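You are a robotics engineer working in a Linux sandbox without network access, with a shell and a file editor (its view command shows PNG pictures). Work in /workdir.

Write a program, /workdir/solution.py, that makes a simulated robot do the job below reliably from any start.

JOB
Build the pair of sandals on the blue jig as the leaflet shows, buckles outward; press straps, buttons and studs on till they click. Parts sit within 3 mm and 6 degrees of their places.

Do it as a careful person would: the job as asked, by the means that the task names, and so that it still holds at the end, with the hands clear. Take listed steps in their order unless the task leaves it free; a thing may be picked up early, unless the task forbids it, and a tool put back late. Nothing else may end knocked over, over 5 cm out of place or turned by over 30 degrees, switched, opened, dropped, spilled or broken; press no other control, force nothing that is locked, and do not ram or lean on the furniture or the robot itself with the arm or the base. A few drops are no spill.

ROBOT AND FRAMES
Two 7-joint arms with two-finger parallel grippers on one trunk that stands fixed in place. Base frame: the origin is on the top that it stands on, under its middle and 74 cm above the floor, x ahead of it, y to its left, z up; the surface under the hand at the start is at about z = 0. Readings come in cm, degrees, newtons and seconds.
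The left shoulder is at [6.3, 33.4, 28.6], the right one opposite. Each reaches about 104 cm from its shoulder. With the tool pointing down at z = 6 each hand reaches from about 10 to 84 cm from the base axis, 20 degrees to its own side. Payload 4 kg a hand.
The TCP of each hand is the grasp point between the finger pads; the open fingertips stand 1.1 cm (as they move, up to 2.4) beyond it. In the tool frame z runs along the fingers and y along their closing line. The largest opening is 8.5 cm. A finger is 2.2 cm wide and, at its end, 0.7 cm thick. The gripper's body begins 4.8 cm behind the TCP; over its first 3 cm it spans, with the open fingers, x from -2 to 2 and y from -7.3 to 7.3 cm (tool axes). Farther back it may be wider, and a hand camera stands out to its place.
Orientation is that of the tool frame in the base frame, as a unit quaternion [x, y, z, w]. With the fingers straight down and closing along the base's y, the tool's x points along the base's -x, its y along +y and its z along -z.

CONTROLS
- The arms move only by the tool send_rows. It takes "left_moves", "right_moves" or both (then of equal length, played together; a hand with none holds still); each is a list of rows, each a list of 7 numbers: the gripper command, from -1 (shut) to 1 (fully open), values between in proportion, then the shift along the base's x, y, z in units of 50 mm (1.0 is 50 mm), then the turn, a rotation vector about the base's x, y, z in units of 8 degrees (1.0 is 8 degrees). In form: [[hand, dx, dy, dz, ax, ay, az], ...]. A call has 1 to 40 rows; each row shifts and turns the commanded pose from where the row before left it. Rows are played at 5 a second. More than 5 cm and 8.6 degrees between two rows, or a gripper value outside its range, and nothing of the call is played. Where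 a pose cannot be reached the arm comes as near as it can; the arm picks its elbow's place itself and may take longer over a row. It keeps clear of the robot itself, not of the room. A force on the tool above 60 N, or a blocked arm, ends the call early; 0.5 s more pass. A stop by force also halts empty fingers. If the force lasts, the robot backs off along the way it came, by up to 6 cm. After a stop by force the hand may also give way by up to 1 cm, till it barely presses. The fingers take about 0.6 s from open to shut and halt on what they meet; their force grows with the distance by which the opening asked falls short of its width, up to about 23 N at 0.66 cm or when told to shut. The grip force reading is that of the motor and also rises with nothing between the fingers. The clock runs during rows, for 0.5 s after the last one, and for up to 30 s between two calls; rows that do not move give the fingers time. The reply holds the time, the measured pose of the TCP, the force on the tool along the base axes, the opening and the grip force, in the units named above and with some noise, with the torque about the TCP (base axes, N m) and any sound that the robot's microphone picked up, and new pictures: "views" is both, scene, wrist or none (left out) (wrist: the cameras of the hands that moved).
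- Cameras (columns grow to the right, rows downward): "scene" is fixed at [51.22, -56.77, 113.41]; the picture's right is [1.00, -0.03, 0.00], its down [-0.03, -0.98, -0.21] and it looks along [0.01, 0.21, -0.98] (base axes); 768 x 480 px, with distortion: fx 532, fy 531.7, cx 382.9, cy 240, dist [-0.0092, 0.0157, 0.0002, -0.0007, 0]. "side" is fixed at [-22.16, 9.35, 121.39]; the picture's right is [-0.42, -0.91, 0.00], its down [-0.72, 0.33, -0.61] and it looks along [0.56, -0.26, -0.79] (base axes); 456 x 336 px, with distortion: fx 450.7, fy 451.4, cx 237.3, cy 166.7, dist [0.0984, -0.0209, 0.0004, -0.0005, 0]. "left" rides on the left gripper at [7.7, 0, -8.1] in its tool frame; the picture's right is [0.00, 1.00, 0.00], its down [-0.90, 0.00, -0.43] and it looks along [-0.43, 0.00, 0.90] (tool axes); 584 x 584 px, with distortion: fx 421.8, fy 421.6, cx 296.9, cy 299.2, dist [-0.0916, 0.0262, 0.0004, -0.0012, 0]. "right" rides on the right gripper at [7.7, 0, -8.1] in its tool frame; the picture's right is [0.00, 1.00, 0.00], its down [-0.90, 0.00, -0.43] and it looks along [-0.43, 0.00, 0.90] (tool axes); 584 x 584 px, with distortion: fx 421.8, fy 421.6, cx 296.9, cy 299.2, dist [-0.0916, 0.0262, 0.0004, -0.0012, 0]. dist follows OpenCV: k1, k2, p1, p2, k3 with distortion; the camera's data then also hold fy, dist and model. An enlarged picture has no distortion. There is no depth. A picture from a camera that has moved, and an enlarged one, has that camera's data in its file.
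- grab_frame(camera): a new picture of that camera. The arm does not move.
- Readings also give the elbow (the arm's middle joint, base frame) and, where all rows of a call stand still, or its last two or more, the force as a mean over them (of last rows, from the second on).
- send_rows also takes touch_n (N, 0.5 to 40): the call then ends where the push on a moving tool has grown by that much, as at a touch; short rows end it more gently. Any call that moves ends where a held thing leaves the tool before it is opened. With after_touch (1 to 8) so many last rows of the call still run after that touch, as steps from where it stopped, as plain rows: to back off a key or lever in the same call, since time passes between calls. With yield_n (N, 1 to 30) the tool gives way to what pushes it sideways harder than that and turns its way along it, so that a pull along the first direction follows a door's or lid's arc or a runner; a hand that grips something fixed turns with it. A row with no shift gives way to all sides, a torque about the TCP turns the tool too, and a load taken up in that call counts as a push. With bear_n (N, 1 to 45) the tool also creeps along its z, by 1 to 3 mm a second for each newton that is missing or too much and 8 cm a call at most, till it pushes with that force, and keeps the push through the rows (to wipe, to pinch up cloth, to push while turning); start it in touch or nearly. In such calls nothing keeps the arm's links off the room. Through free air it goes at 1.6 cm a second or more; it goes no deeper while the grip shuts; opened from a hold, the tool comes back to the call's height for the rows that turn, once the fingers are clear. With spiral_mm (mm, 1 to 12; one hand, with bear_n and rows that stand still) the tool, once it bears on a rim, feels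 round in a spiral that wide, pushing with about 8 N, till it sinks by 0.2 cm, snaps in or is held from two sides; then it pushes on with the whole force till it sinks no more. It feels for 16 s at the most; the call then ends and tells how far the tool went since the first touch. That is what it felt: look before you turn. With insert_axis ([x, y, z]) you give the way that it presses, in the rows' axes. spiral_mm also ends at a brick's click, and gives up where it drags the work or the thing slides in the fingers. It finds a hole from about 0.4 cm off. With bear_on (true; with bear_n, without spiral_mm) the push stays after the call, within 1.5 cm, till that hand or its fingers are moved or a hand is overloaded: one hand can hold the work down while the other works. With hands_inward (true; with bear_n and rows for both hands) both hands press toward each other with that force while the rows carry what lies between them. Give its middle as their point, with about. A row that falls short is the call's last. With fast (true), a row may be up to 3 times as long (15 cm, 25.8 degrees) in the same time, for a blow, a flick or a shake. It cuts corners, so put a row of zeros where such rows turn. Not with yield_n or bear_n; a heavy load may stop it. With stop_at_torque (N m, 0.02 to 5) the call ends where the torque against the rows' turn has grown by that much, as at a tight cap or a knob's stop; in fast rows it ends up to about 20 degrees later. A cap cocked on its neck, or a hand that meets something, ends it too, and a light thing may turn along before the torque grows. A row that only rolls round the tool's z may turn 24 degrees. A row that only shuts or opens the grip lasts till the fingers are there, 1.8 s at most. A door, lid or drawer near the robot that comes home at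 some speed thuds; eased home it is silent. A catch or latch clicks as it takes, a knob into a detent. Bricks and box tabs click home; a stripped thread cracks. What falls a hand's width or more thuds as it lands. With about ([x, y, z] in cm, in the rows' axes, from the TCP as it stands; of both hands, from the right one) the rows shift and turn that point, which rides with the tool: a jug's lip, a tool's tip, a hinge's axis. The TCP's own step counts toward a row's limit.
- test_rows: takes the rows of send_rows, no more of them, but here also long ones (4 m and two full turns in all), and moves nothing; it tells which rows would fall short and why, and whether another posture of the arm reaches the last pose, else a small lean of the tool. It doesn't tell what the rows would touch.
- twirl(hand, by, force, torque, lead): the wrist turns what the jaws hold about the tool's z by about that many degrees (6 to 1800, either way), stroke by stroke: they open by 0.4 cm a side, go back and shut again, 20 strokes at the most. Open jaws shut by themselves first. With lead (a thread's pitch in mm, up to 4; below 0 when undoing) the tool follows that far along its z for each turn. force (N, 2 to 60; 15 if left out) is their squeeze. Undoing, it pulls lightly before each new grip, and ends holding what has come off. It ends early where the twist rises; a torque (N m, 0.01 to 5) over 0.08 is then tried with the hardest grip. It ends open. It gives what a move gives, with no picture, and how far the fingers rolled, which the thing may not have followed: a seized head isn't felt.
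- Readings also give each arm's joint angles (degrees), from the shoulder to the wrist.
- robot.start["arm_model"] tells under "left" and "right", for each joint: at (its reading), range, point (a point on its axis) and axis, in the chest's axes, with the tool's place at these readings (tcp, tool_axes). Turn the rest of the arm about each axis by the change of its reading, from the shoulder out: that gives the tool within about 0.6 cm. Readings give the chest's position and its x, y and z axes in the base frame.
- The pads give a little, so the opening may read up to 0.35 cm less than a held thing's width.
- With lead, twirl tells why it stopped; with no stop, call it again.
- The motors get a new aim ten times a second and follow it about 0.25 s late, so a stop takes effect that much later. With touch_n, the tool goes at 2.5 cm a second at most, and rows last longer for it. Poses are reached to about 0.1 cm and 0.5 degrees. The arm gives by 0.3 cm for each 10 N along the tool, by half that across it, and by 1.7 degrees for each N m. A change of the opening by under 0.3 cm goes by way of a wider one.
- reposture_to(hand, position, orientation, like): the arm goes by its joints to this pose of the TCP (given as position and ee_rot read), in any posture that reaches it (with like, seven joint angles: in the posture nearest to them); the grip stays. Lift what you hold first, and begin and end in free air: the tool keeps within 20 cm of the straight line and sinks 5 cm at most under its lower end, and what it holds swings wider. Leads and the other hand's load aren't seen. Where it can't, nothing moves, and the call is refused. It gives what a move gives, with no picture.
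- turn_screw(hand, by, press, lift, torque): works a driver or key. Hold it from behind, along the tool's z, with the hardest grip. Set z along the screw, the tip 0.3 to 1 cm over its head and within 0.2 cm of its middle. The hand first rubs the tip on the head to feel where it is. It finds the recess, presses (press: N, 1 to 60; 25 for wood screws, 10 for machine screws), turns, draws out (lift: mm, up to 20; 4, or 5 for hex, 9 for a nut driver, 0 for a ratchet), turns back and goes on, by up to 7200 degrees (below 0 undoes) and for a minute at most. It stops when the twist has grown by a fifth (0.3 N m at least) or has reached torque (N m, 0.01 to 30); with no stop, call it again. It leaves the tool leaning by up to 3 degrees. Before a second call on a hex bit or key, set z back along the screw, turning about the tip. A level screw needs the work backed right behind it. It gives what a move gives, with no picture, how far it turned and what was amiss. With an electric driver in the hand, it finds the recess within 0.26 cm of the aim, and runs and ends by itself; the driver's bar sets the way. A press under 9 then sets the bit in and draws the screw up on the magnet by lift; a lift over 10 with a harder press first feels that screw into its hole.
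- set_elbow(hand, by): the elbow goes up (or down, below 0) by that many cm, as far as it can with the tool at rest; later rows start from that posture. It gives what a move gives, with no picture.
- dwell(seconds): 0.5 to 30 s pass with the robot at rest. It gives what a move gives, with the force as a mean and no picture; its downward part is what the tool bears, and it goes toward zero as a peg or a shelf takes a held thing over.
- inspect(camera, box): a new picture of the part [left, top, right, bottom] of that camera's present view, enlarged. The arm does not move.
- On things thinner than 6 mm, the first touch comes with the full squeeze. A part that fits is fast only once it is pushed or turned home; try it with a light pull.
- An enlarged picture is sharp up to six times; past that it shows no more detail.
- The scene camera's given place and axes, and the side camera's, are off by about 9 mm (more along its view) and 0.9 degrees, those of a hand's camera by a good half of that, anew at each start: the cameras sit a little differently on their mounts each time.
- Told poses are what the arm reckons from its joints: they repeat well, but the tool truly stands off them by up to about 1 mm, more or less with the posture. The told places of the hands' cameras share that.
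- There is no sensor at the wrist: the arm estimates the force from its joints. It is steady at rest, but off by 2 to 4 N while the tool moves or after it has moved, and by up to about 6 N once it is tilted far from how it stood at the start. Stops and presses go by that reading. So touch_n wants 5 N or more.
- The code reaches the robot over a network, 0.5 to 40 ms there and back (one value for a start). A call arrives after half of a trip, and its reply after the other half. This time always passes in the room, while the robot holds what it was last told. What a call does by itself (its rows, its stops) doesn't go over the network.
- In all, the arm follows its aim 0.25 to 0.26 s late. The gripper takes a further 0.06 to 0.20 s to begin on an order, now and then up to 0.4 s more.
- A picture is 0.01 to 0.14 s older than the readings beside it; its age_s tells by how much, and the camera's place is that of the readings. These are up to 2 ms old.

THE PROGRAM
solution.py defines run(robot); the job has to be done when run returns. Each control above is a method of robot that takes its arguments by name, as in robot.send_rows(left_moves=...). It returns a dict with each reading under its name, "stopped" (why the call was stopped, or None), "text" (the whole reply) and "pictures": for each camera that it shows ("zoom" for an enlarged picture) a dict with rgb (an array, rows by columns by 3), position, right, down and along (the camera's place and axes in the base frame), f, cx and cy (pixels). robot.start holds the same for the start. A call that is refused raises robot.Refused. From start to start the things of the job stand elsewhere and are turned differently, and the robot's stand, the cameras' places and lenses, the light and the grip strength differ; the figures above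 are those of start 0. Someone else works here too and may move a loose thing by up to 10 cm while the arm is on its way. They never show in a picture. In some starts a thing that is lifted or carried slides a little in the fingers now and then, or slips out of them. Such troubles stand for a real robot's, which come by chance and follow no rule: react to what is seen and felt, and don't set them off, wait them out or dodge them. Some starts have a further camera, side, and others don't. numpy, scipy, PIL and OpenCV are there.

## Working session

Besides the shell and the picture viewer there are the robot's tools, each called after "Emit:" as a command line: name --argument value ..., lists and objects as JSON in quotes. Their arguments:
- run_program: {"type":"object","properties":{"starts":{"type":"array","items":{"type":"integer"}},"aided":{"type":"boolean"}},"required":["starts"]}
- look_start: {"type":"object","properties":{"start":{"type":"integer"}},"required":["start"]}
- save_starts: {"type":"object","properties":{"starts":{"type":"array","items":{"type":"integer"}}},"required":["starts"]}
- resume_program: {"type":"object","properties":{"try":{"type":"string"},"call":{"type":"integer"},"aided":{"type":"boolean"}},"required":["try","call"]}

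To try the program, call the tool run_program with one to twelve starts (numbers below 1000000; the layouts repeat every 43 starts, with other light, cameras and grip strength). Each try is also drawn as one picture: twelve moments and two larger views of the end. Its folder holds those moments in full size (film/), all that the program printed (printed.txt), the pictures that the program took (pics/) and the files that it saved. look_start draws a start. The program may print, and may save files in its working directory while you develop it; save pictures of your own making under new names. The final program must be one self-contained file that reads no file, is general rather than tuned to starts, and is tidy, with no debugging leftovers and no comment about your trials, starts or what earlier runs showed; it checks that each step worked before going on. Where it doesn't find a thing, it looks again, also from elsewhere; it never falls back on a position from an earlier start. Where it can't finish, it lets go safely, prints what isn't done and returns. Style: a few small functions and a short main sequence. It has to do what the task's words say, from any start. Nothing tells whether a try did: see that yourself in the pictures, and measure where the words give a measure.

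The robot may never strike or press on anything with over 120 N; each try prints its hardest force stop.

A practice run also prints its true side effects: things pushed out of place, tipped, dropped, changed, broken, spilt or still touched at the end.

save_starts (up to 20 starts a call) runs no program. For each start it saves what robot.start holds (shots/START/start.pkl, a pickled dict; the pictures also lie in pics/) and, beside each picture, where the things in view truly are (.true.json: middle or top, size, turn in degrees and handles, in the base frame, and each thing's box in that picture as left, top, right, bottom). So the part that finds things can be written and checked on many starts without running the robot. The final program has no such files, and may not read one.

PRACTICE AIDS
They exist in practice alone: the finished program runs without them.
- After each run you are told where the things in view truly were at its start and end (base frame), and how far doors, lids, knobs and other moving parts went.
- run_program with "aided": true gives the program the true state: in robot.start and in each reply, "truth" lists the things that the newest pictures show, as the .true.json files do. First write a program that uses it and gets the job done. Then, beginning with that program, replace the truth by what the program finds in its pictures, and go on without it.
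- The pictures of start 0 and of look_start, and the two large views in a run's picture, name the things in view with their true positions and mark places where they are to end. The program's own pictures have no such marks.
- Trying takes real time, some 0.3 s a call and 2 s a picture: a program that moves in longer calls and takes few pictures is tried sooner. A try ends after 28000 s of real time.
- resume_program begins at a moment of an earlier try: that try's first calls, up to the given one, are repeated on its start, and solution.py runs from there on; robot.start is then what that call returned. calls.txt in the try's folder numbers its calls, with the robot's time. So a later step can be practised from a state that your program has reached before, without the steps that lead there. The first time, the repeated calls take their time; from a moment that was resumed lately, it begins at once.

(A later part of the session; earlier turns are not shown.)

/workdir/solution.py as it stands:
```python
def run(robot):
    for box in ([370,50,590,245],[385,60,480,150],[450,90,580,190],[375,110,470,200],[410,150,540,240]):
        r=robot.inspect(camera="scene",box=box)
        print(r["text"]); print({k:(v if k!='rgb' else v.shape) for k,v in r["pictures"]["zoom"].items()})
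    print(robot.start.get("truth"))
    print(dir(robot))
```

View /workdir/runs/003_start2/pics/001_zoom.png

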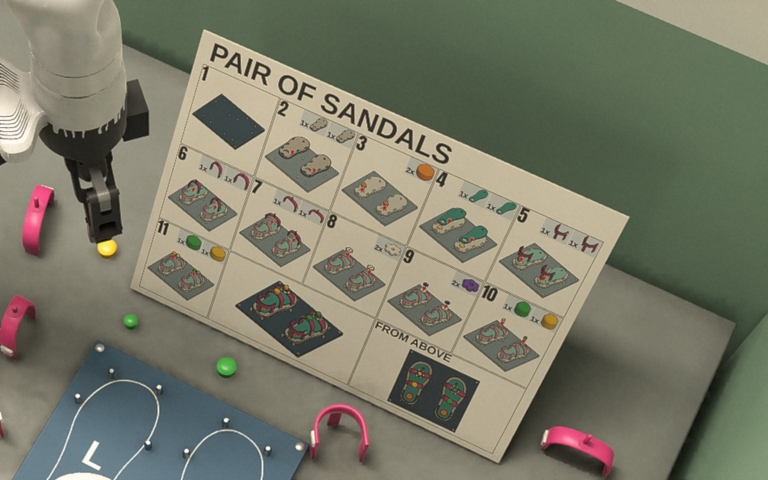

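```bash
cd /workdir; cat > stats.py <<'E'
import json,pickle,glob,numpy as np
for s in range(30):
    d=pickle.load(open(f'shots/{s}/start.pkl','rb'))
    th={}
    for f in glob.glob(f'shots/{s}/pics/*.true.json'):
        for t in json.load(open(f))['things']:
            th[(t['name'],tuple(t['centre']))]=t
    sc=d['pictures']['scene']
    print(s,list(d['pictures']),'L',d['left_position'],d['left_ee_rot'],'R',d['right_position'],d['right_ee_rot'],'cam',sc['position'],sc['f'],d['pictures']['left']['f'],d['pictures']['left']['rgb'].shape,len(th), d['arm_model']['left']['point'][0], d['arm_model']['right']['point'][0], d['chest position'])
    if s in(0,1):
        for k,t in sorted(th.items()): print('    ',t)
E
python3 stats.py
```

```text
0 ['scene', 'right', 'left', 'side'] L [37.61, -0.9, 24.86] [0.0, 1.0, 0.0, 0.0] R [39.44, -56.06, 31.77] [0.0, 1.0, 0.0, 0.0] cam [ 51.22 -56.77 113.41] 532.0 421.8 (584, 584, 3) 16 [6.0, 33.0, -12.83] [6.0, -33.0, -12.83] [-0.0, -0.0, 28.56]
     {'name': 'flower button', 'centre': [49.2, 11.6, 0.6], 'size': [1.4, 1.4, 1.2], 'yaw': -67.0, 'tilt': 0, 'foot_top_z': [0.0, 1.2], 'box': [417, 326, 435, 343]}
     {'name': 'heel cushion', 'centre': [34.6, -26.9, 0.6], 'size': [2.2, 2.2, 1.3], 'yaw': -97.0, 'tilt': 0, 'foot_top_z': [0.0, 1.3]}
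     {'name': 'heel cushion', 'centre': [68.6, -64.7, 0.6], 'size': [2.2, 2.2, 1.3], 'yaw': -92.0, 'tilt': 0, 'foot_top_z': [0.0, 1.3]}
     {'name': 'large flower', 'centre': [36.6, 3.8, 2.0], 'size': [3.2, 3.2, 0.5], 'yaw': -80.0, 'tilt': 0, 'foot_top_z': [1.7, 2.2], 'box': [329, 179, 374, 223]}
     {'name': 'large flower', 'centre': [89.8, -37.2, 2.0], 'size': [3.2, 3.2, 0.5], 'yaw': -7.0, 'tilt': 0, 'foot_top_z': [1.7, 2.2]}
     {'name': 'left footbed', 'centre': [23.8, -14.3, 2.0], 'size': [5.8, 16.2, 0.6], 'yaw': -54.0, 'tilt': 0, 'foot_top_z': [1.7, 2.3], 'box': [30, -7, 178, 128]}
     {'name': 'left heel strap', 'centre': [29.7, -31.1, 2.6], 'size': [5.5, 4.5, 5.2], 'yaw': 54.0, 'tilt': 0, 'foot_top_z': [0.0, 5.2]}
     {'name': 'left middle strap', 'centre': [38.5, -12.6, 3.4], 'size': [5.5, 2.6, 6.7], 'yaw': -146.0, 'tilt': 0, 'foot_top_z': [0.0, 6.7], 'box': [93, 189, 177, 262]}
     {'name': 'left sandal sole', 'centre': [41.5, -47.1, 1.2], 'size': [7.8, 18.1, 2.3], 'yaw': 93.0, 'tilt': 0, 'foot_top_z': [0.0, 2.3]}
     {'name': 'left toe strap', 'centre': [55.4, -5.5, 3.1], 'size': [7.1, 2.6, 6.2], 'yaw': -25.0, 'tilt': 0, 'foot_top_z': [0.0, 6.2], 'box': [223, 358, 260, 436]}
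     {'name': 'right footbed', 'centre': [74.5, -47.0, 2.0], 'size': [5.8, 16.2, 0.6], 'yaw': -42.0, 'tilt': 0, 'foot_top_z': [1.7, 2.3]}
     {'name': 'right sandal sole', 'centre': [65.5, -42.3, 1.2], 'size': [7.8, 18.1, 2.3], 'yaw': -49.0, 'tilt': 0, 'foot_top_z': [0.0, 2.3], 'box': [-10, 466, 0, 483]}
     {'name': 'right toe strap', 'centre': [55.7, -58.7, 3.1], 'size': [7.1, 2.6, 6.2], 'yaw': -50.0, 'tilt': 0, 'foot_top_z': [0.0, 6.2]}
     {'name': 'small flower', 'centre': [35.5, 9.7, 2.0], 'size': [2.3, 2.3, 0.5], 'yaw': -80.0, 'tilt': 0, 'foot_top_z': [1.7, 2.2], 'box': [413, 171, 446, 203]}
     {'name': 'small flower', 'centre': [95.7, -37.9, 2.0], 'size': [2.3, 2.3, 0.5], 'yaw': -7.0, 'tilt': 0, 'foot_top_z': [1.7, 2.2]}
     {'name': 'strap stud', 'centre': [73.8, -20.3, 0.6], 'size': [2.0, 2.0, 1.2], 'yaw': 17.0, 'tilt': 0, 'foot_top_z': [0.0, 1.2], 'box': [121, 501, 140, 519]}
1 ['scene', 'right', 'left', 'side'] L [54.09, -5.18, 33.2] [0.0, 1.0, 0.0, 0.0] R [40.24, -47.06, 29.59] [0.0, 1.0, -0.001, 0.0] cam [ 29.39 -84.51 140.44] 635.3 421.8 (584, 584, 3) 16 [6.0, 33.0, -12.83] [6.0, -33.0, -12.83] [-0.0, -0.01, 28.57]
     {'name': 'flower button', 'centre': [55.6, -0.7, 0.6], 'size': [1.4, 1.4, 1.2], 'yaw': -140.0, 'tilt': 0, 'foot_top_z': [0.0, 1.2], 'box': [337, 196, 352, 212]}
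     {'name': 'heel cushion', 'centre': [67.4, -12.3, 0.6], 'size': [2.2, 2.2, 1.3], 'yaw': 165.0, 'tilt': 0, 'foot_top_z': [0.0, 1.3], 'box': [223, 299, 245, 320]}
     {'name': 'heel cushion', 'centre': [68.7, -22.5, 0.6], 'size': [2.2, 2.2, 1.3], 'yaw': -75.0, 'tilt': 0, 'foot_top_z': [0.0, 1.3], 'box': [133, 310, 155, 331]}
     {'name': 'large flower', 'centre': [39.4, 7.7, 2.0], 'size': [3.2, 3.2, 0.5], 'yaw': -45.0, 'tilt': 0, 'foot_top_z': [1.7, 2.2], 'box': [434, -6, 476, 40]}
     {'name': 'large flower', 'centre': [89.0, -40.4, 2.0], 'size': [3.2, 3.2, 0.5], 'yaw': -7.0, 'tilt': 0, 'foot_top_z': [1.7, 2.2], 'box': [23, 446, 47, 464]}
     {'name': 'left footbed', 'centre': [31.1, -4.2, 2.0], 'size': [5.8, 16.2, 0.6], 'yaw': -66.0, 'tilt': 0, 'foot_top_z': [1.7, 2.3], 'box': [312, -9, 361, 7]}
     {'name': 'left heel strap', 'centre': [34.7, -37.8, 2.6], 'size': [5.5, 4.5, 5.2], 'yaw': 100.0, 'tilt': 0, 'foot_top_z': [0.0, 5.2]}
     {'name': 'left middle strap', 'centre': [15.7, -10.7, 3.4], 'size': [5.5, 2.6, 6.7], 'yaw': 82.0, 'tilt': 0, 'foot_top_z': [0.0, 6.7]}
     {'name': 'left sandal sole', 'centre': [38.2, -14.0, 1.2], 'size': [7.8, 18.1, 2.3], 'yaw': -42.0, 'tilt': 0, 'foot_top_z': [0.0, 2.3], 'box': [130, -9, 285, 96]}
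     {'name': 'left toe strap', 'centre': [20.8, -35.6, 3.1], 'size': [7.1, 2.6, 6.2], 'yaw': -2.0, 'tilt': 0, 'foot_top_z': [0.0, 6.2]}
     {'name': 'right footbed', 'centre': [77.1, -51.5, 2.0], 'size': [5.8, 16.2, 0.6], 'yaw': -50.0, 'tilt': 0, 'foot_top_z': [1.7, 2.3]}
     {'name': 'right sandal sole', 'centre': [47.1, -50.0, 1.2], 'size': [7.8, 18.1, 2.3], 'yaw': 50.0, 'tilt': 0, 'foot_top_z': [0.0, 2.3]}
     {'name': 'right toe strap', 'centre': [76.8, -26.3, 3.1], 'size': [7.1, 2.6, 6.2], 'yaw': 96.0, 'tilt': 0, 'foot_top_z': [0.0, 6.2], 'box': [86, 370, 101, 394]}
     {'name': 'small flower', 'centre': [35.1, 11.9, 2.0], 'size': [2.3, 2.3, 0.5], 'yaw': -45.0, 'tilt': 0, 'foot_top_z': [1.7, 2.2]}
     {'name': 'small flower', 'centre': [95.0, -41.1, 2.0], 'size': [2.3, 2.3, 0.5], 'yaw': -7.0, 'tilt': 0, 'foot_top_z': [1.7, 2.2]}
     {'name': 'strap stud', 'centre': [50.0, 3.1, 0.6], 'size': [2.0, 2.0, 1.2], 'yaw': -64.0, 'tilt': 0, 'foot_top_z': [0.0, 1.2], 'box': [375, 134, 398, 157]}
2 ['scene', 'right', 'left', 'side'] L [53.63, -8.67, 27.47] [0.0, 1.0, 0.0, 0.0] R [42.12, -50.56, 26.88] [0.001, 1.0, 0.0, -0.001] cam [ 38.69 -77.46 147.1 ] 635.3 421.8 (584, 584, 3) 16 [6.0, 33.0, -12.83] [6.0, -33.0, -12.83] [0.01, 0.01, 28.57]
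3 ['scene', 'right', 'left', 'side'] L [53.88, -7.01, 30.3] [0.0, 1.0, 0.0, 0.0] R [47.0, -52.53, 29.61] [-0.001, 1.0, 0.0, 0.001] cam [  6.59 -43.96 148.31] 635.3 421.8 (584, 584, 3) 16 [6.0, 33.0, -12.83] [6.0, -33.0, -12.83] [0.01, 0.0, 28.58]
4 ['scene', 'right', 'left', 'side'] L [37.57, 2.0, 26.83] [-0.001, 1.0, 0.0, 0.0] R [49.11, -40.25, 27.75] [-0.001, 1.0, 0.0, 0.0] cam [ 62.04 -11.62 108.52] 497.3 421.8 (584, 584, 3) 16 [6.0, 33.0, -12.83] [6.0, -33.0, -12.83] [0.01, 0.01, 28.58]
5 ['scene', 'right', 'left', 'side'] L [43.98, 13.6, 24.71] [0.001, 1.0, 0.001, 0.0] R [45.97, -29.06, 29.43] [0.001, 1.0, 0.0, 0.001] cam [ 17.11  -6.95 111.47] 486.4 421.8 (584, 584, 3) 16 [6.0, 33.0, -12.83] [6.0, -33.0, -12.83] [0.01, -0.01, 28.58]
6 ['scene', 'right', 'left', 'side'] L [44.31, 12.23, 30.19] [0.0, 1.0, 0.0, 0.0] R [53.58, -41.72, 26.66] [0.0, 1.0, 0.0, 0.002] cam [-9.45 -2.13 79.45] 299.4 421.8 (584, 584, 3) 16 [6.0, 33.0, -12.83] [6.0, -33.0, -12.83] [-0.0, -0.0, 28.58]
7 ['scene', 'right', 'left', 'side'] L [45.56, 6.14, 27.8] [0.0, 1.0, 0.0, 0.0] R [47.73, -26.1, 29.11] [0.001, 1.0, 0.0, 0.0] cam [ 43.52  -7.66 113.37] 534.7 421.8 (584, 584, 3) 16 [6.0, 33.0, -12.83] [6.0, -33.0, -12.83] [-0.0, -0.0, 28.6]
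8 ['scene', 'right', 'left', 'side'] L [54.17, 4.62, 29.0] [-0.001, 1.0, 0.0, 0.0] R [45.04, -40.55, 30.04] [0.0, 1.0, 0.0, 0.0] cam [ 4.8100e+01 -2.0000e-02  1.0861e+02] 565.6 421.8 (584, 584, 3) 16 [6.0, 33.0, -12.83] [6.0, -33.0, -12.83] [0.0, 0.01, 28.59]
9 ['scene', 'right', 'left', 'side'] L [37.31, -4.85, 25.09] [-0.001, 1.0, 0.0, 0.0] R [16.89, -66.28, 26.56] [0.0, 1.0, -0.001, 0.0] cam [ 38.92 -29.24 114.53] 496.2 421.8 (584, 584, 3) 16 [6.0, 33.0, -12.83] [6.0, -33.0, -12.83] [0.02, -0.0, 28.58]
10 ['scene', 'right', 'left', 'side'] L [37.54, 1.72, 26.23] [0.001, 1.0, 0.0, 0.0] R [43.28, -42.86, 24.94] [0.001, 1.0, 0.0, 0.001] cam [ 40.38  34.03 141.38] 597.5 421.8 (584, 584, 3) 16 [6.0, 33.0, -12.83] [6.0, -33.0, -12.83] [0.0, 0.01, 28.58]
11 ['scene', 'right', 'left', 'side'] L [42.89, 16.56, 30.29] [0.0, 1.0, 0.0, 0.0] R [44.01, -13.44, 31.57] [0.0, 1.0, 0.0, 0.001] cam [  7.61  -5.23 112.27] 619.4 421.8 (584, 584, 3) 16 [6.0, 33.0, -12.83] [6.0, -33.0, -12.83] [-0.01, -0.02, 28.58]
12 ['scene', 'right', 'left', 'side'] L [53.88, 7.07, 31.96] [0.0, 1.0, 0.0, 0.0] R [42.79, -44.0, 30.27] [0.0, 1.0, 0.0, 0.0] cam [ 45.6  -54.45 113.66] 462.4 421.8 (584, 584, 3) 16 [6.0, 33.0, -12.83] [6.0, -33.0, -12.83] [0.0, 0.0, 28.59]
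13 ['scene', 'right', 'left', 'side'] L [54.23, 4.67, 30.51] [0.0, 1.0, 0.0, 0.001] R [36.23, -28.27, 33.73] [0.0, 1.0, 0.0, -0.001] cam [ 18.38 -30.12 119.06] 633.4 421.8 (584, 584, 3) 16 [6.0, 33.0, -12.83] [6.0, -33.0, -12.83] [-0.02, 0.0, 28.58]
14 ['scene', 'right', 'left', 'side'] L [46.5, 28.18, 24.9] [0.0, 1.0, 0.0, 0.001] R [45.05, -9.45, 24.49] [0.0, 1.0, 0.0, 0.001] cam [  2.75  -1.67 107.49] 635.3 421.8 (584, 584, 3) 16 [6.0, 33.0, -12.83] [6.0, -33.0, -12.83] [0.01, 0.0, 28.57]
15 ['scene', 'right', 'left', 'side'] L [37.32, -4.69, 27.49] [0.0, 1.0, 0.0, 0.0] R [20.51, -78.07, 24.41] [0.0, 1.0, 0.0, 0.0] cam [ 57.18 -36.22 105.22] 512.7 421.8 (584, 584, 3) 16 [6.0, 33.0, -12.83] [6.0, -33.0, -12.83] [-0.01, -0.01, 28.57]
16 ['scene', 'right', 'left', 'side'] L [41.54, 19.77, 32.98] [0.0, 1.0, 0.0, 0.001] R [48.15, -25.06, 32.46] [-0.001, 1.0, 0.001, 0.0] cam [  7.41 -27.67 110.79] 503.1 421.8 (584, 584, 3) 16 [6.0, 33.0, -12.83] [6.0, -33.0, -12.83] [0.0, 0.01, 28.58]
17 ['scene', 'right', 'left', 'side'] L [54.13, 4.98, 33.65] [-0.001, 1.0, 0.001, -0.001] R [26.24, -74.95, 30.15] [0.0, 1.0, -0.001, 0.0] cam [ 17.61 -47.64 111.44] 564.1 421.8 (584, 584, 3) 16 [6.0, 33.0, -12.83] [6.0, -33.0, -12.83] [0.0, -0.01, 28.57]
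18 ['scene', 'right', 'left', 'side'] L [51.54, 35.57, 28.8] [0.0, 1.0, 0.001, -0.001] R [45.31, -8.15, 29.25] [0.0, 1.0, 0.0, 0.001] cam [ -3.97  -8.56 109.99] 505.8 421.8 (584, 584, 3) 16 [6.0, 33.0, -12.83] [6.0, -33.0, -12.83] [-0.02, -0.02, 28.57]
19 ['scene', 'right', 'left', 'side'] L [37.58, 2.26, 26.01] [0.0, 1.0, 0.0, 0.0] R [36.8, -27.6, 35.13] [0.0, 1.0, 0.0, 0.0] cam [ 30.25 -39.67 111.79] 620.6 421.8 (584, 584, 3) 16 [6.0, 33.0, -12.83] [6.0, -33.0, -12.83] [0.01, -0.01, 28.59]
20 ['scene', 'right', 'left', 'side'] L [48.53, 24.43, 25.08] [-0.001, 1.0, 0.0, 0.0] R [43.53, -14.89, 29.97] [0.0, 1.0, 0.001, 0.001] cam [ -7.33   1.97 109.01] 561.0 421.8 (584, 584, 3) 16 [6.0, 33.0, -12.83] [6.0, -33.0, -12.83] [0.01, 0.01, 28.59]
21 ['scene', 'right', 'left', 'side'] L [37.36, -4.3, 34.23] [0.0, 1.0, 0.0, 0.0] R [38.4, -48.65, 32.66] [-0.001, 1.0, 0.0, 0.0] cam [ -5.92  -4.1  107.62] 493.9 421.8 (584, 584, 3) 16 [6.0, 33.0, -12.83] [6.0, -33.0, -12.83] [0.0, 0.02, 28.56]
22 ['scene', 'right', 'left', 'side'] L [43.38, 15.27, 26.21] [-0.001, 1.0, 0.0, 0.0] R [45.63, -29.38, 34.27] [-0.002, 1.0, -0.001, 0.0] cam [ -5.45 -13.59 109.84] 625.9 421.8 (584, 584, 3) 16 [6.0, 33.0, -12.83] [6.0, -33.0, -12.83] [-0.01, -0.01, 28.58]
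23 ['scene', 'right', 'left', 'side'] L [45.4, -7.43, 35.2] [0.0, 1.0, 0.0, 0.001] R [44.79, -60.5, 25.15] [0.0, 1.0, 0.0, 0.0] cam [39.61 61.85 36.71] 610.3 421.8 (584, 584, 3) 16 [6.0, 33.0, -12.83] [6.0, -33.0, -12.83] [0.0, 0.01, 28.59]
24 ['scene', 'right', 'left', 'side'] L [54.32, -0.21, 30.55] [0.0, 1.0, 0.0, 0.0] R [42.86, -45.76, 34.19] [-0.001, 1.0, 0.0, 0.0] cam [ 42.35 -32.65 118.81] 593.7 421.8 (584, 584, 3) 16 [6.0, 33.0, -12.83] [6.0, -33.0, -12.83] [-0.01, -0.01, 28.58]
25 ['scene', 'right', 'left', 'side'] L [54.23, -3.46, 34.56] [-0.001, 1.0, 0.0, 0.0] R [43.17, -61.63, 28.49] [-0.001, 1.0, -0.001, 0.001] cam [ -8.61 -43.9  148.03] 635.3 421.8 (584, 584, 3) 16 [6.0, 33.0, -12.83] [6.0, -33.0, -12.83] [-0.01, 0.0, 28.59]
26 ['scene', 'right', 'left', 'side'] L [43.2, 15.89, 25.53] [-0.001, 1.0, 0.0, 0.0] R [51.4, -17.8, 24.29] [0.001, 1.0, -0.001, 0.0] cam [-11.33  -7.67 112.04] 635.3 421.8 (584, 584, 3) 16 [6.0, 33.0, -12.83] [6.0, -33.0, -12.83] [0.01, -0.01, 28.59]
27 ['scene', 'right', 'left', 'side'] L [37.33, -4.47, 34.39] [0.0, 1.0, 0.0, 0.0] R [44.6, -52.21, 25.29] [-0.001, 1.0, 0.0, -0.001] cam [-25.24 -14.48 137.98] 635.3 421.8 (584, 584, 3) 16 [6.0, 33.0, -12.83] [6.0, -33.0, -12.83] [0.01, -0.01, 28.57]
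28 ['scene', 'right', 'left', 'side'] L [43.67, 14.19, 33.8] [0.001, 1.0, 0.0, -0.001] R [48.96, -23.43, 24.37] [-0.001, 1.0, 0.0, -0.001] cam [-11.07   4.56 144.06] 617.5 421.8 (584, 584, 3) 16 [6.0, 33.0, -12.83] [6.0, -33.0, -12.83] [0.0, 0.0, 28.57]
29 ['scene', 'right', 'left', 'side'] L [54.0, -6.34, 33.08] [0.0, 1.0, 0.0, 0.001] R [44.68, -60.53, 26.65] [-0.001, 1.0, -0.001, 0.001] cam [ -6.16 -16.86 105.52] 528.8 421.8 (584, 584, 3) 16 [6.0, 33.0, -12.83] [6.0, -33.0, -12.83] [-0.0, -0.02, 28.58]
```

View /workdir/v/m2.png

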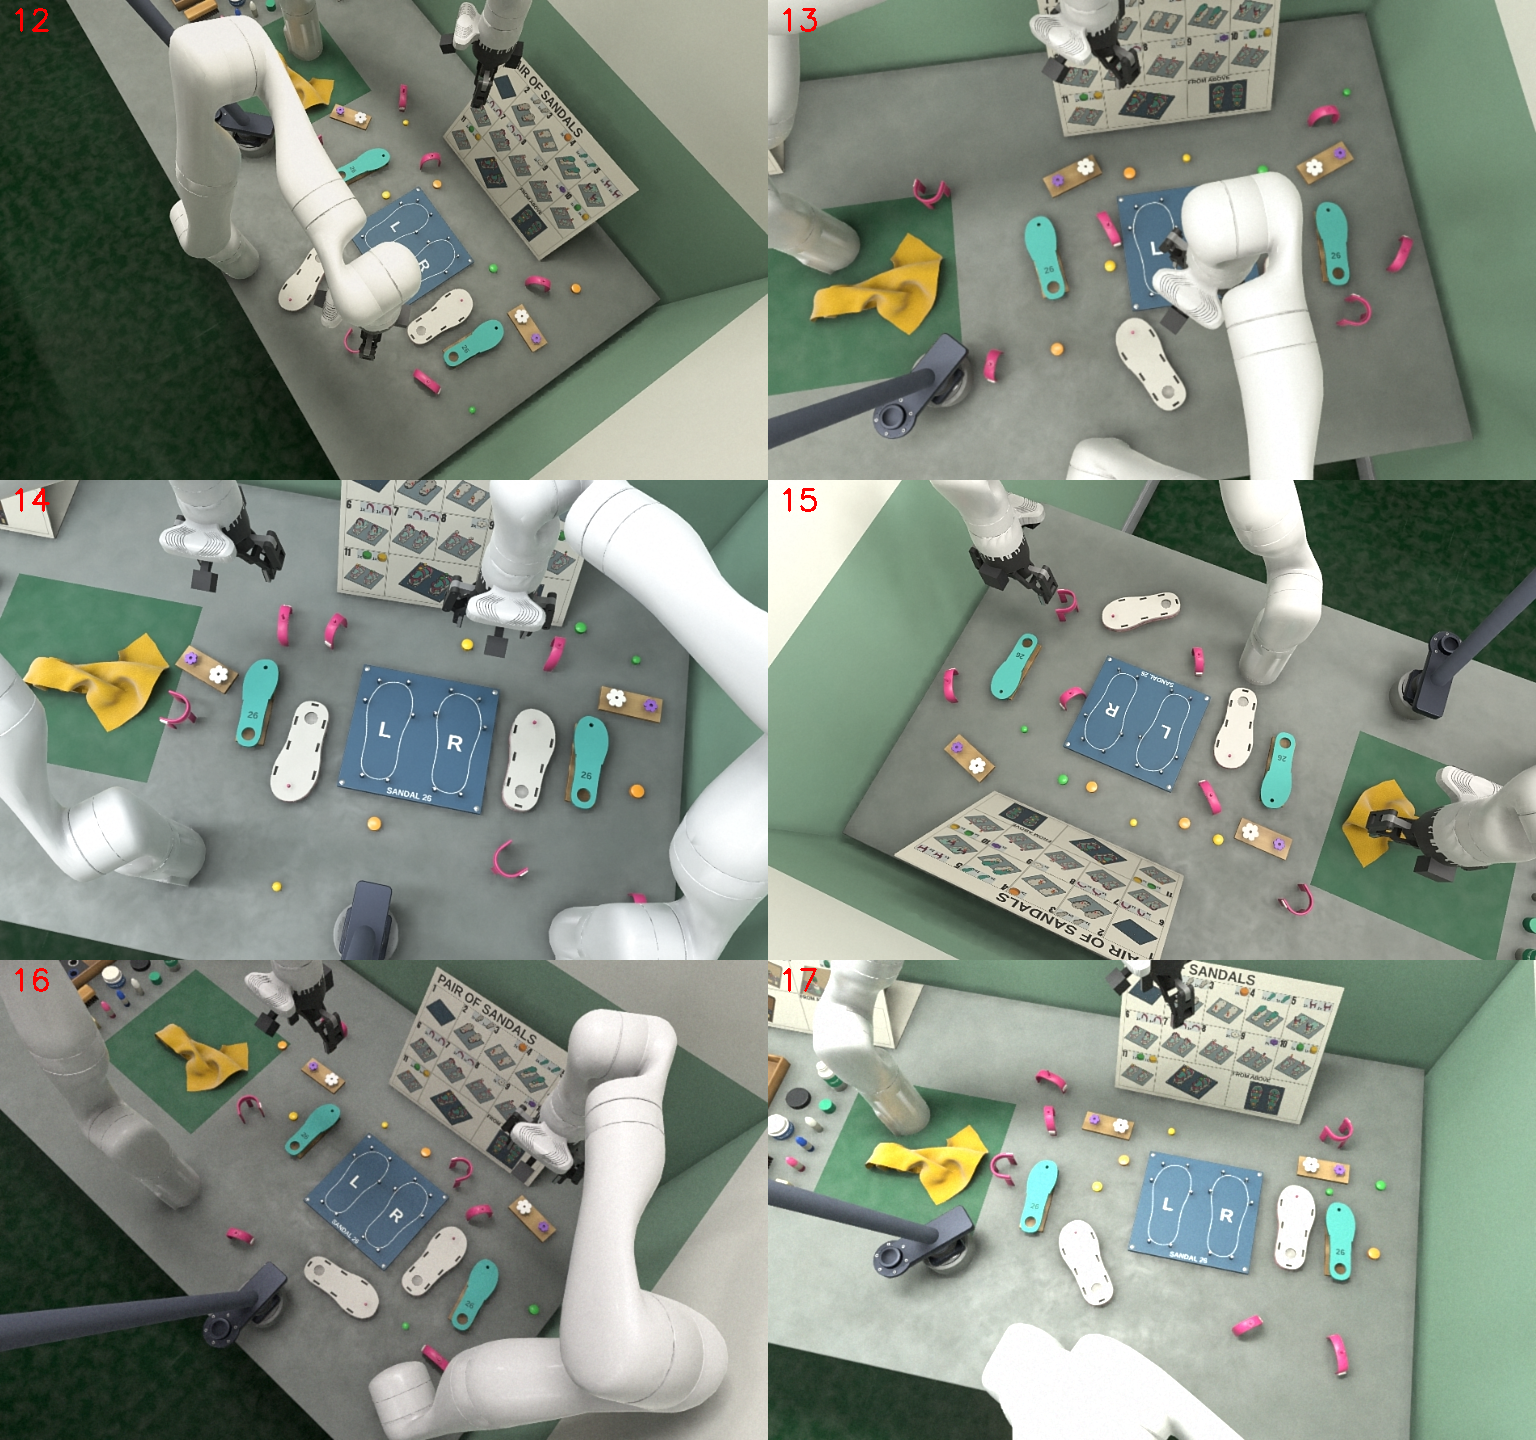

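View /workdir/v/m3.png

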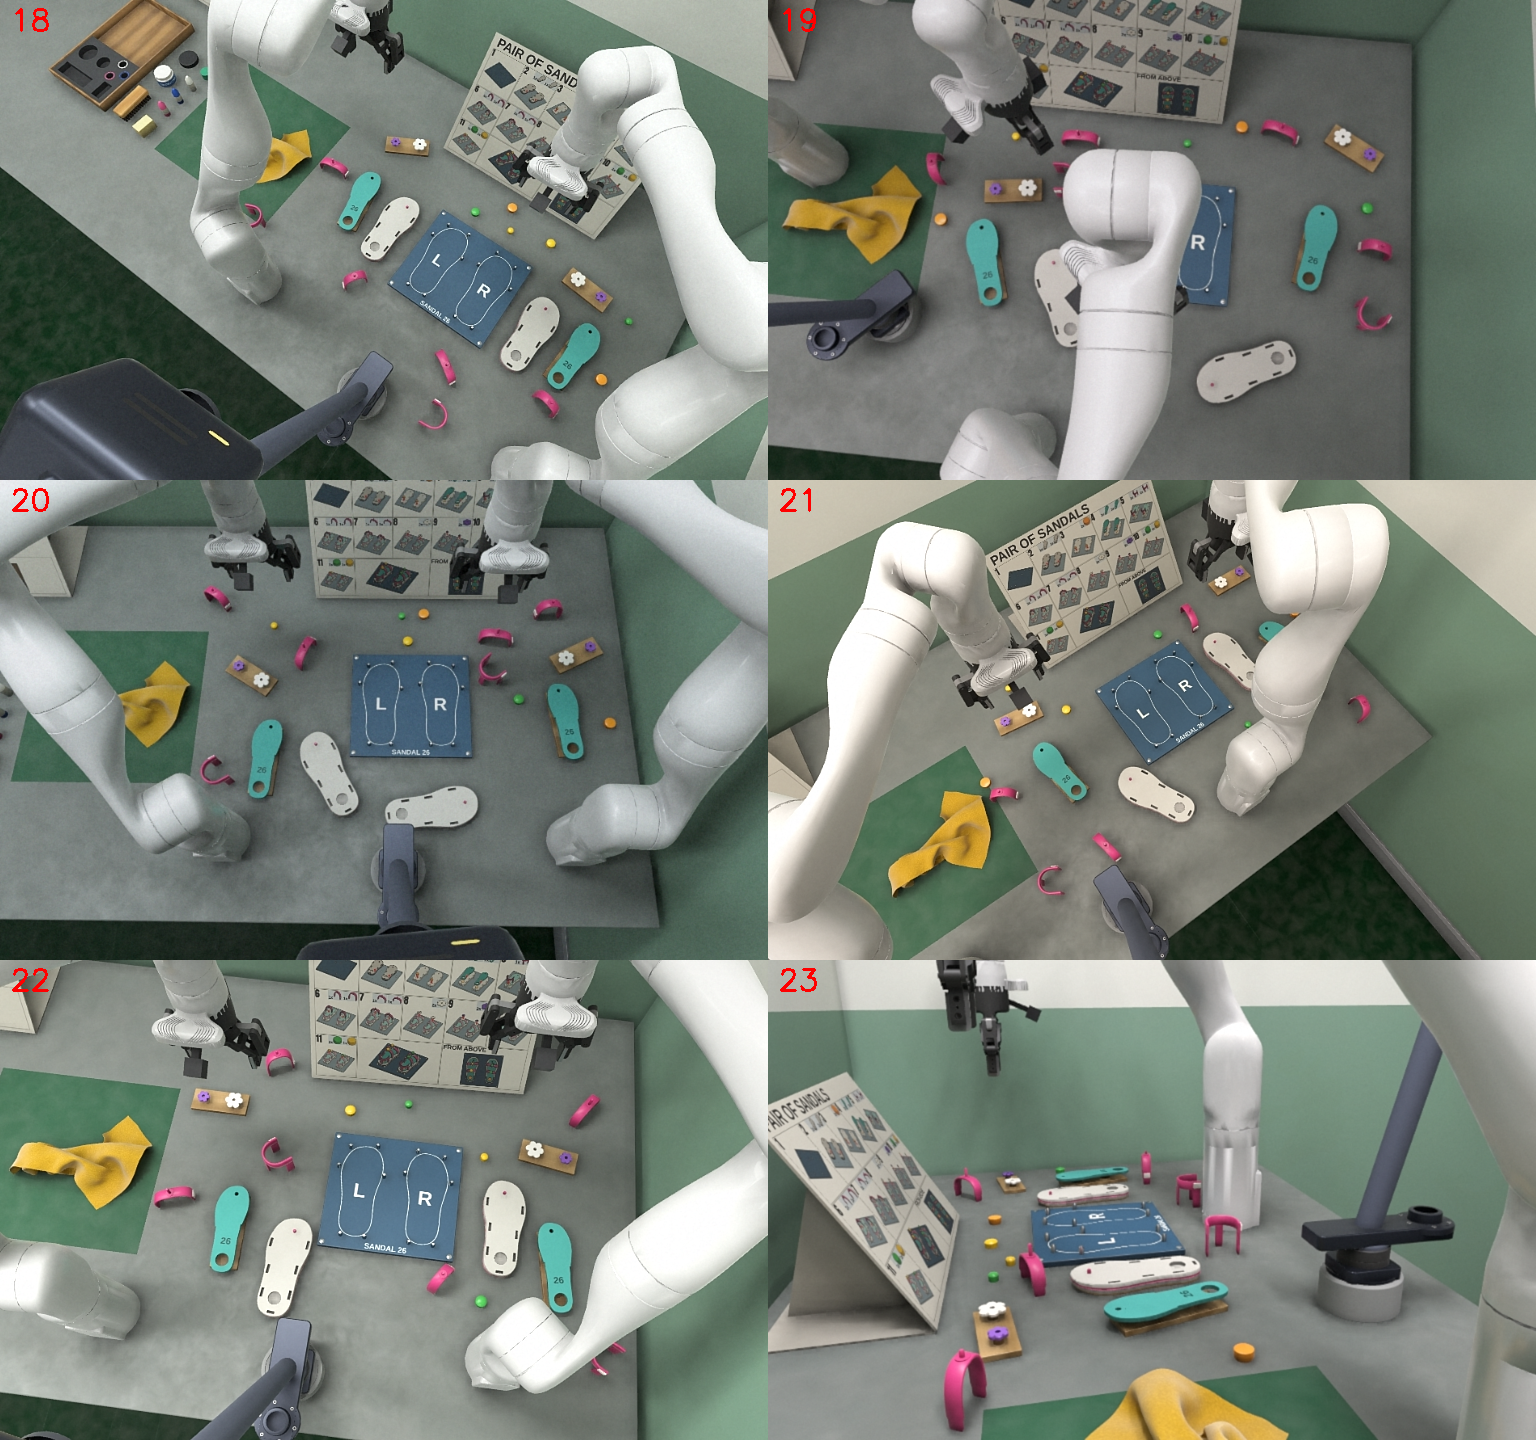

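```bash
cd /workdir; python3 -c "
import json
for t in json.load(open('shots/20/pics/000_scene.true.json'))['things']: print(t['name'],t['centre'],t['yaw'])
import pickle
d=pickle.load(open('shots/20/start.pkl','rb'));print(d['text'])
"
cat > lib0.py <<'E'
import numpy as np, cv2, time
from scipy.spatial.transform import Rotation as Rot
def down(yaw=0,pitch=0):
    return Rot.from_euler('z',yaw,degrees=True)*Rot.from_euler('y',-pitch,degrees=True)*Rot.from_quat([0,1,0,0])
class Bot:
    def __init__(s,robot):
        s.r=robot; s.last=robot.start; s.grip={'left':1,'right':1}
    def pose(s,h): return np.array(s.last[h+'_position'],float),Rot.from_quat(s.last[h+'_ee_rot'])
    def move(s,h,p=None,R=None,grip=None,step=4.5,**kw):
        p0,R0=s.pose(h)
        p=p0 if p is None else np.array(p,float); R=R0 if R is None else R
        if grip is not None: s.grip[h]=grip
        rv=(R*R0.inv()).as_rotvec(degrees=True)
        n=int(max(1,np.ceil(np.linalg.norm(p-p0)/step),np.ceil(np.linalg.norm(rv)/8)))
        rows=[[s.grip[h],*((p-p0)/5/n),*(rv/8/n)]]*n
        rows=[[float(x) for x in r] for r in rows]
        s.last=s.r.send_rows(**{h+'_moves':rows},**kw)
        return s.last
def proj(c,P):
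    d=np.array(P,float)-c['position']; x=d@c['right']/(d@c['along']); y=d@c['down']/(d@c['along'])
    k=c.get('dist',[0]*5); r2=x*x+y*y; g=1+k[0]*r2+k[1]*r2*r2
    return np.array([c['cx']+c['f']*(x*g+2*k[2]*x*y+k[3]*(r2+2*x*x)), c['cy']+c.get('fy',c['f'])*(y*g+k[2]*(r2+2*y*y)+2*k[3]*x*y)])
E
cat lib0.py > solution.py; cat >> solution.py <<'E'
def run(robot):
    b=Bot(robot)
    t=time.time()
    r=b.move('right',[48,-5,30],down(0,25),views='wrist'); print(r['text'],time.time()-t)
    print([k for k in r])
    for box in ([0,0,292,292],[292,0,584,292],[0,200,292,492],[292,200,584,492],[146,100,438,392]):
        r=robot.inspect(camera="right",box=box)
        print(r["text"],time.time()-t,[k for k in r])
E
```

```text
left sandal sole [18.5, 13.7, 1.2] -61.0
left footbed [21.3, 26.7, 2.0] -95.0
heel cushion [54.7, -5.4, 0.6] 5.0
large flower [38.2, 28.7, 2.0] -122.0
small flower [41.4, 33.7, 2.0] -122.0
right sandal sole [11.6, -6.5, 1.2] -171.0
right footbed [29.8, -33.9, 2.0] -83.0
heel cushion [29.8, -43.1, 0.6] -171.0
large flower [43.8, -35.2, 2.0] -63.0
small flower [46.5, -40.5, 2.0] -63.0
left toe strap [44.7, 19.7, 3.1] 150.0
left middle strap [57.0, 39.8, 3.4] 49.0
left heel strap [17.9, 35.8, 2.6] -147.0
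flower button [51.7, 27.3, 0.6] -139.0
strap stud [48.2, -1.9, 0.6] 154.0
right toe strap [48.3, -20.7, 3.1] -91.0
time: 0.0
left_position: [48.53, 24.43, 25.08]
left_ee_rot: [-0.001, 1.0, 0.0, 0.0]
left_contact_force: [0.0, 0.0, 0.0]
left_moment: [0.0, 0.0, 0.0]
left_finger_gap: 8.5
left_gripper_force: 0.0
left_joint angles: [-31.6, 40.3, -75.8, 91.1, 39.5, 80.0, 131.8]
left_elbow: [28.19, 47.91, 61.09]
right_position: [43.53, -14.89, 29.97]
right_ee_rot: [0.0, 1.0, 0.001, 0.001]
right_contact_force: [0.0, 0.0, 0.0]
right_moment: [0.0, 0.0, 0.0]
right_finger_gap: 8.5
right_gripper_force: 0.1
right_joint angles: [-1.9, 19.6, -38.2, 88.6, 12.3, 76.0, 142.3]
right_elbow: [19.69, -34.11, 68.4]
chest position: [0.01, 0.01, 28.59]
chest axes: [[1.0, 0.0004, 0.0], [-0.0004, 1.0, 0.0], [0.0, 0.0, 1.0]]
```

Emit:
run_program --starts '[20]' --aided true

```text
start 20: the program ran to its end; ended at 2 s after 6 calls; force stops 0; side effects: none; picture: runs/004_start20/film.png
truly, at the start (base frame, cm): left sandal sole middle [18.5, 13.7, 1.2], turned -61.0 degrees; left footbed middle [21.3, 26.7, 2.0], turned -95.0 degrees; heel cushion middle [54.7, -5.4, 0.6], turned 5.0 degrees; large flower middle [38.2, 28.7, 2.0], turned -122.0 degrees; small flower middle [41.4, 33.7, 2.0], turned -122.0 degrees; right sandal sole middle [11.6, -6.5, 1.2], turned -171.0 degrees; right footbed middle [29.8, -33.9, 2.0], turned -83.0 degrees; heel cushion middle [29.8, -43.1, 0.6], turned -171.0 degrees; large flower middle [43.8, -35.2, 2.0], turned -63.0 degrees; small flower middle [46.5, -40.5, 2.0], turned -63.0 degrees; left toe strap middle [44.7, 19.7, 3.1], turned 150.0 degrees; left middle strap middle [57.0, 39.8, 3.4], turned 49.0 degrees; left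 heel strap middle [17.9, 35.8, 2.6], turned -147.0 degrees; flower button middle [51.7, 27.3, 0.6], turned -139.0 degrees; strap stud middle [48.2, -1.9, 0.6], turned 154.0 degrees; right toe strap middle [48.3, -20.7, 3.1], turned -91.0 degrees
truly, at the end (base frame, cm): left sandal sole middle [18.5, 13.7, 1.2], turned -61.0 degrees; left footbed middle [21.3, 26.7, 2.0], turned -95.0 degrees; heel cushion middle [54.7, -5.4, 0.6], turned 5.0 degrees; large flower middle [38.2, 28.7, 2.0], turned -122.0 degrees; small flower middle [41.4, 33.7, 2.0], turned -122.0 degrees; right sandal sole middle [11.6, -6.5, 1.2], turned -171.0 degrees; right footbed middle [29.8, -33.9, 2.0], turned -83.0 degrees; heel cushion middle [29.8, -43.1, 0.6], turned -171.0 degrees; large flower middle [43.8, -35.2, 2.0], turned -63.0 degrees; small flower middle [46.5, -40.5, 2.0], turned -63.0 degrees; left toe strap middle [44.7, 19.7, 3.1], turned 150.0 degrees; left middle strap middle [57.0, 39.8, 3.4], turned 49.0 degrees; left heel strap middle [17.9, 35.8, 2.6], turned -147.0 degrees; flower button middle [51.7, 27.3, 0.6], turned -139.0 degrees; strap stud middle [48.2, -1.9, 0.6], turned 154.0 degrees; right toe strap middle [48.3, -20.7, 3.1], turned -91.0 degrees
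time: 1.4
left_position: [48.53, 24.43, 25.07]
left_ee_rot: [-0.001, 1.0, 0.0, 0.0]
left_contact_force: [0.9, 0.9, 0.8]
left_moment: [-0.19, 0.08, 0.04]
left_finger_gap: 8.5
left_gripper_force: 0.0
left_joint angles: [-31.6, 40.3, -75.8, 91.1, 39.5, 80.0, 131.8]
left_elbow: [28.19, 47.91, 61.09]
right_position: [47.98, -5.07, 29.96]
right_ee_rot: [0.0, 0.976, -0.002, 0.216]
right_contact_force: [-1.1, -0.7, 0.0]
right_moment: [0.03, -0.17, -0.02]
right_finger_gap: 8.5
right_gripper_force: 0.1
right_joint angles: [18.2, 18.4, -34.4, 94.8, 35.1, 57.8, 114.3]
right_elbow: [18.5, -29.6, 68.59]
right joints allow a turn about the tool's z of: [310.0, -80.0]
chest position: [0.01, 0.01, 28.59]
chest axes: [[1.0, 0.0, 0.0], [0.0, 1.0, 0.0], [0.0, 0.0, 1.0]] 3.059579372406006
['stopped', 'text', 'time', 'left_position', 'left_ee_rot', 'left_contact_force', 'left_moment', 'left_finger_gap', 'left_gripper_force', 'left_joint angles', 'left_elbow', 'right_position', 'right_ee_rot', 'right_contact_force', 'right_moment', 'right_finger_gap', 'right_gripper_force', 'right_joint angles', 'right_elbow', "right joints allow a turn about the tool's z of", 'chest position', 'chest axes', 'truth', 'pictures']
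1.86 times; it has an f, cx and cy of its own 5.2677013874053955 ['stopped', 'text', '1.86 times; it has an f, cx and cy of its own', 'truth', 'pictures']
1.85 times; it has an f, cx and cy of its own 7.295578241348267 ['stopped', 'text', '1.85 times; it has an f, cx and cy of its own', 'truth', 'pictures']
1.89 times; it has an f, cx and cy of its own 8.97167181968689 ['stopped', 'text', '1.89 times; it has an f, cx and cy of its own', 'truth', 'pictures']
1.89 times; it has an f, cx and cy of its own 10.537667989730835 ['stopped', 'text', '1.89 times; it has an f, cx and cy of its own', 'truth', 'pictures']
1.94 times; it has an f, cx and cy of its own 12.422975063323975 ['stopped', 'text', '1.94 times; it has an f, cx and cy of its own', 'truth', 'pictures']
```

```bash
cd /workdir; cat > mont.py <<'E'
import sys,cv2,numpy as np
def mont(files,out,cols=3,size=None,label=True):
    ims=[cv2.imread(f) if isinstance(f,str) else f.copy() for f in files]
    if size: ims=[cv2.resize(i,(size,int(size*i.shape[0]/i.shape[1])),interpolation=cv2.INTER_AREA) for i in ims]
    H=max(i.shape[0] for i in ims);W=max(i.shape[1] for i in ims)
    rows=-(-len(ims)//cols); o=np.zeros((rows*H,cols*W,3),np.uint8)
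    for k,i in enumerate(ims):
        if label and isinstance(files[k],str): cv2.putText(i,files[k].split('/')[-1][:-4],(4,16),0,.5,(0,0,255),1)
        o[k//cols*H:k//cols*H+i.shape[0],k%cols*W:k%cols*W+i.shape[1]]=i
    cv2.imwrite(out,o)
if __name__=='__main__':
    mont(sys.argv[3:],'v/m.png',int(sys.argv[1]),int(sys.argv[2]) or None)
E
python3 mont.py 3 0 runs/004_start20/pics/00[1-6]*.png
```

```text
(no output)
```

View /workdir/v/m.png

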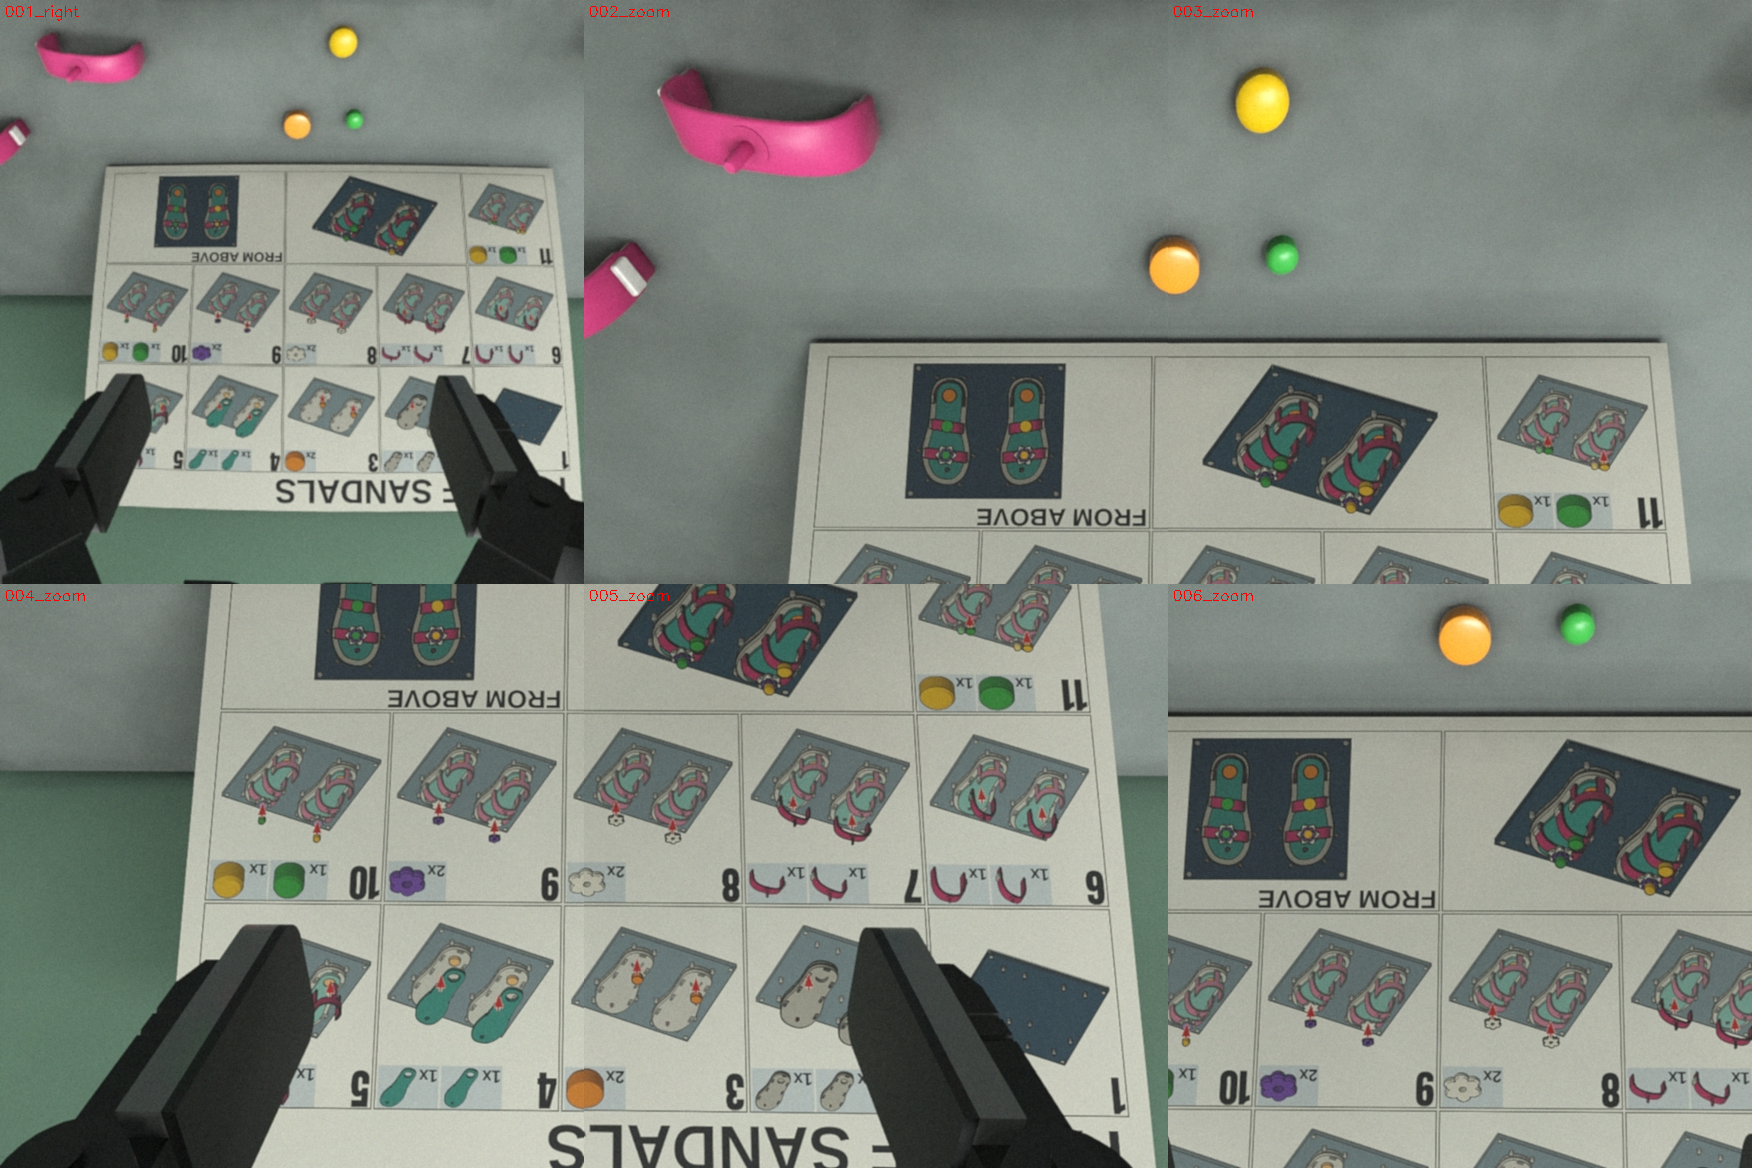

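```bash
cd /workdir; cat lib0.py > solution.py; cat >> solution.py <<'E'
def run(robot):
    b=Bot(robot)
    r=b.move('right',[48,-5,30],down(0,25),grip=1)
    for box in ([150,170,250,255],[305,170,445,260],[460,180,555,265],[465,268,565,365],[375,268,470,365],[285,268,378,365],[100,268,195,365],[185,368,285,470],[285,368,380,470]):
        r=robot.inspect(camera="right",box=box)
    r=b.move('right',[48,-18,30],down(0,25),grip=1,views='wrist')
    robot.inspect(camera="right",box=[240,365,350,475])
    r=b.move('right',[48,6,30],down(0,25),grip=1,views='wrist')
    robot.inspect(camera="right",box=[240,365,350,475])
E
```

```text
(no output)
```

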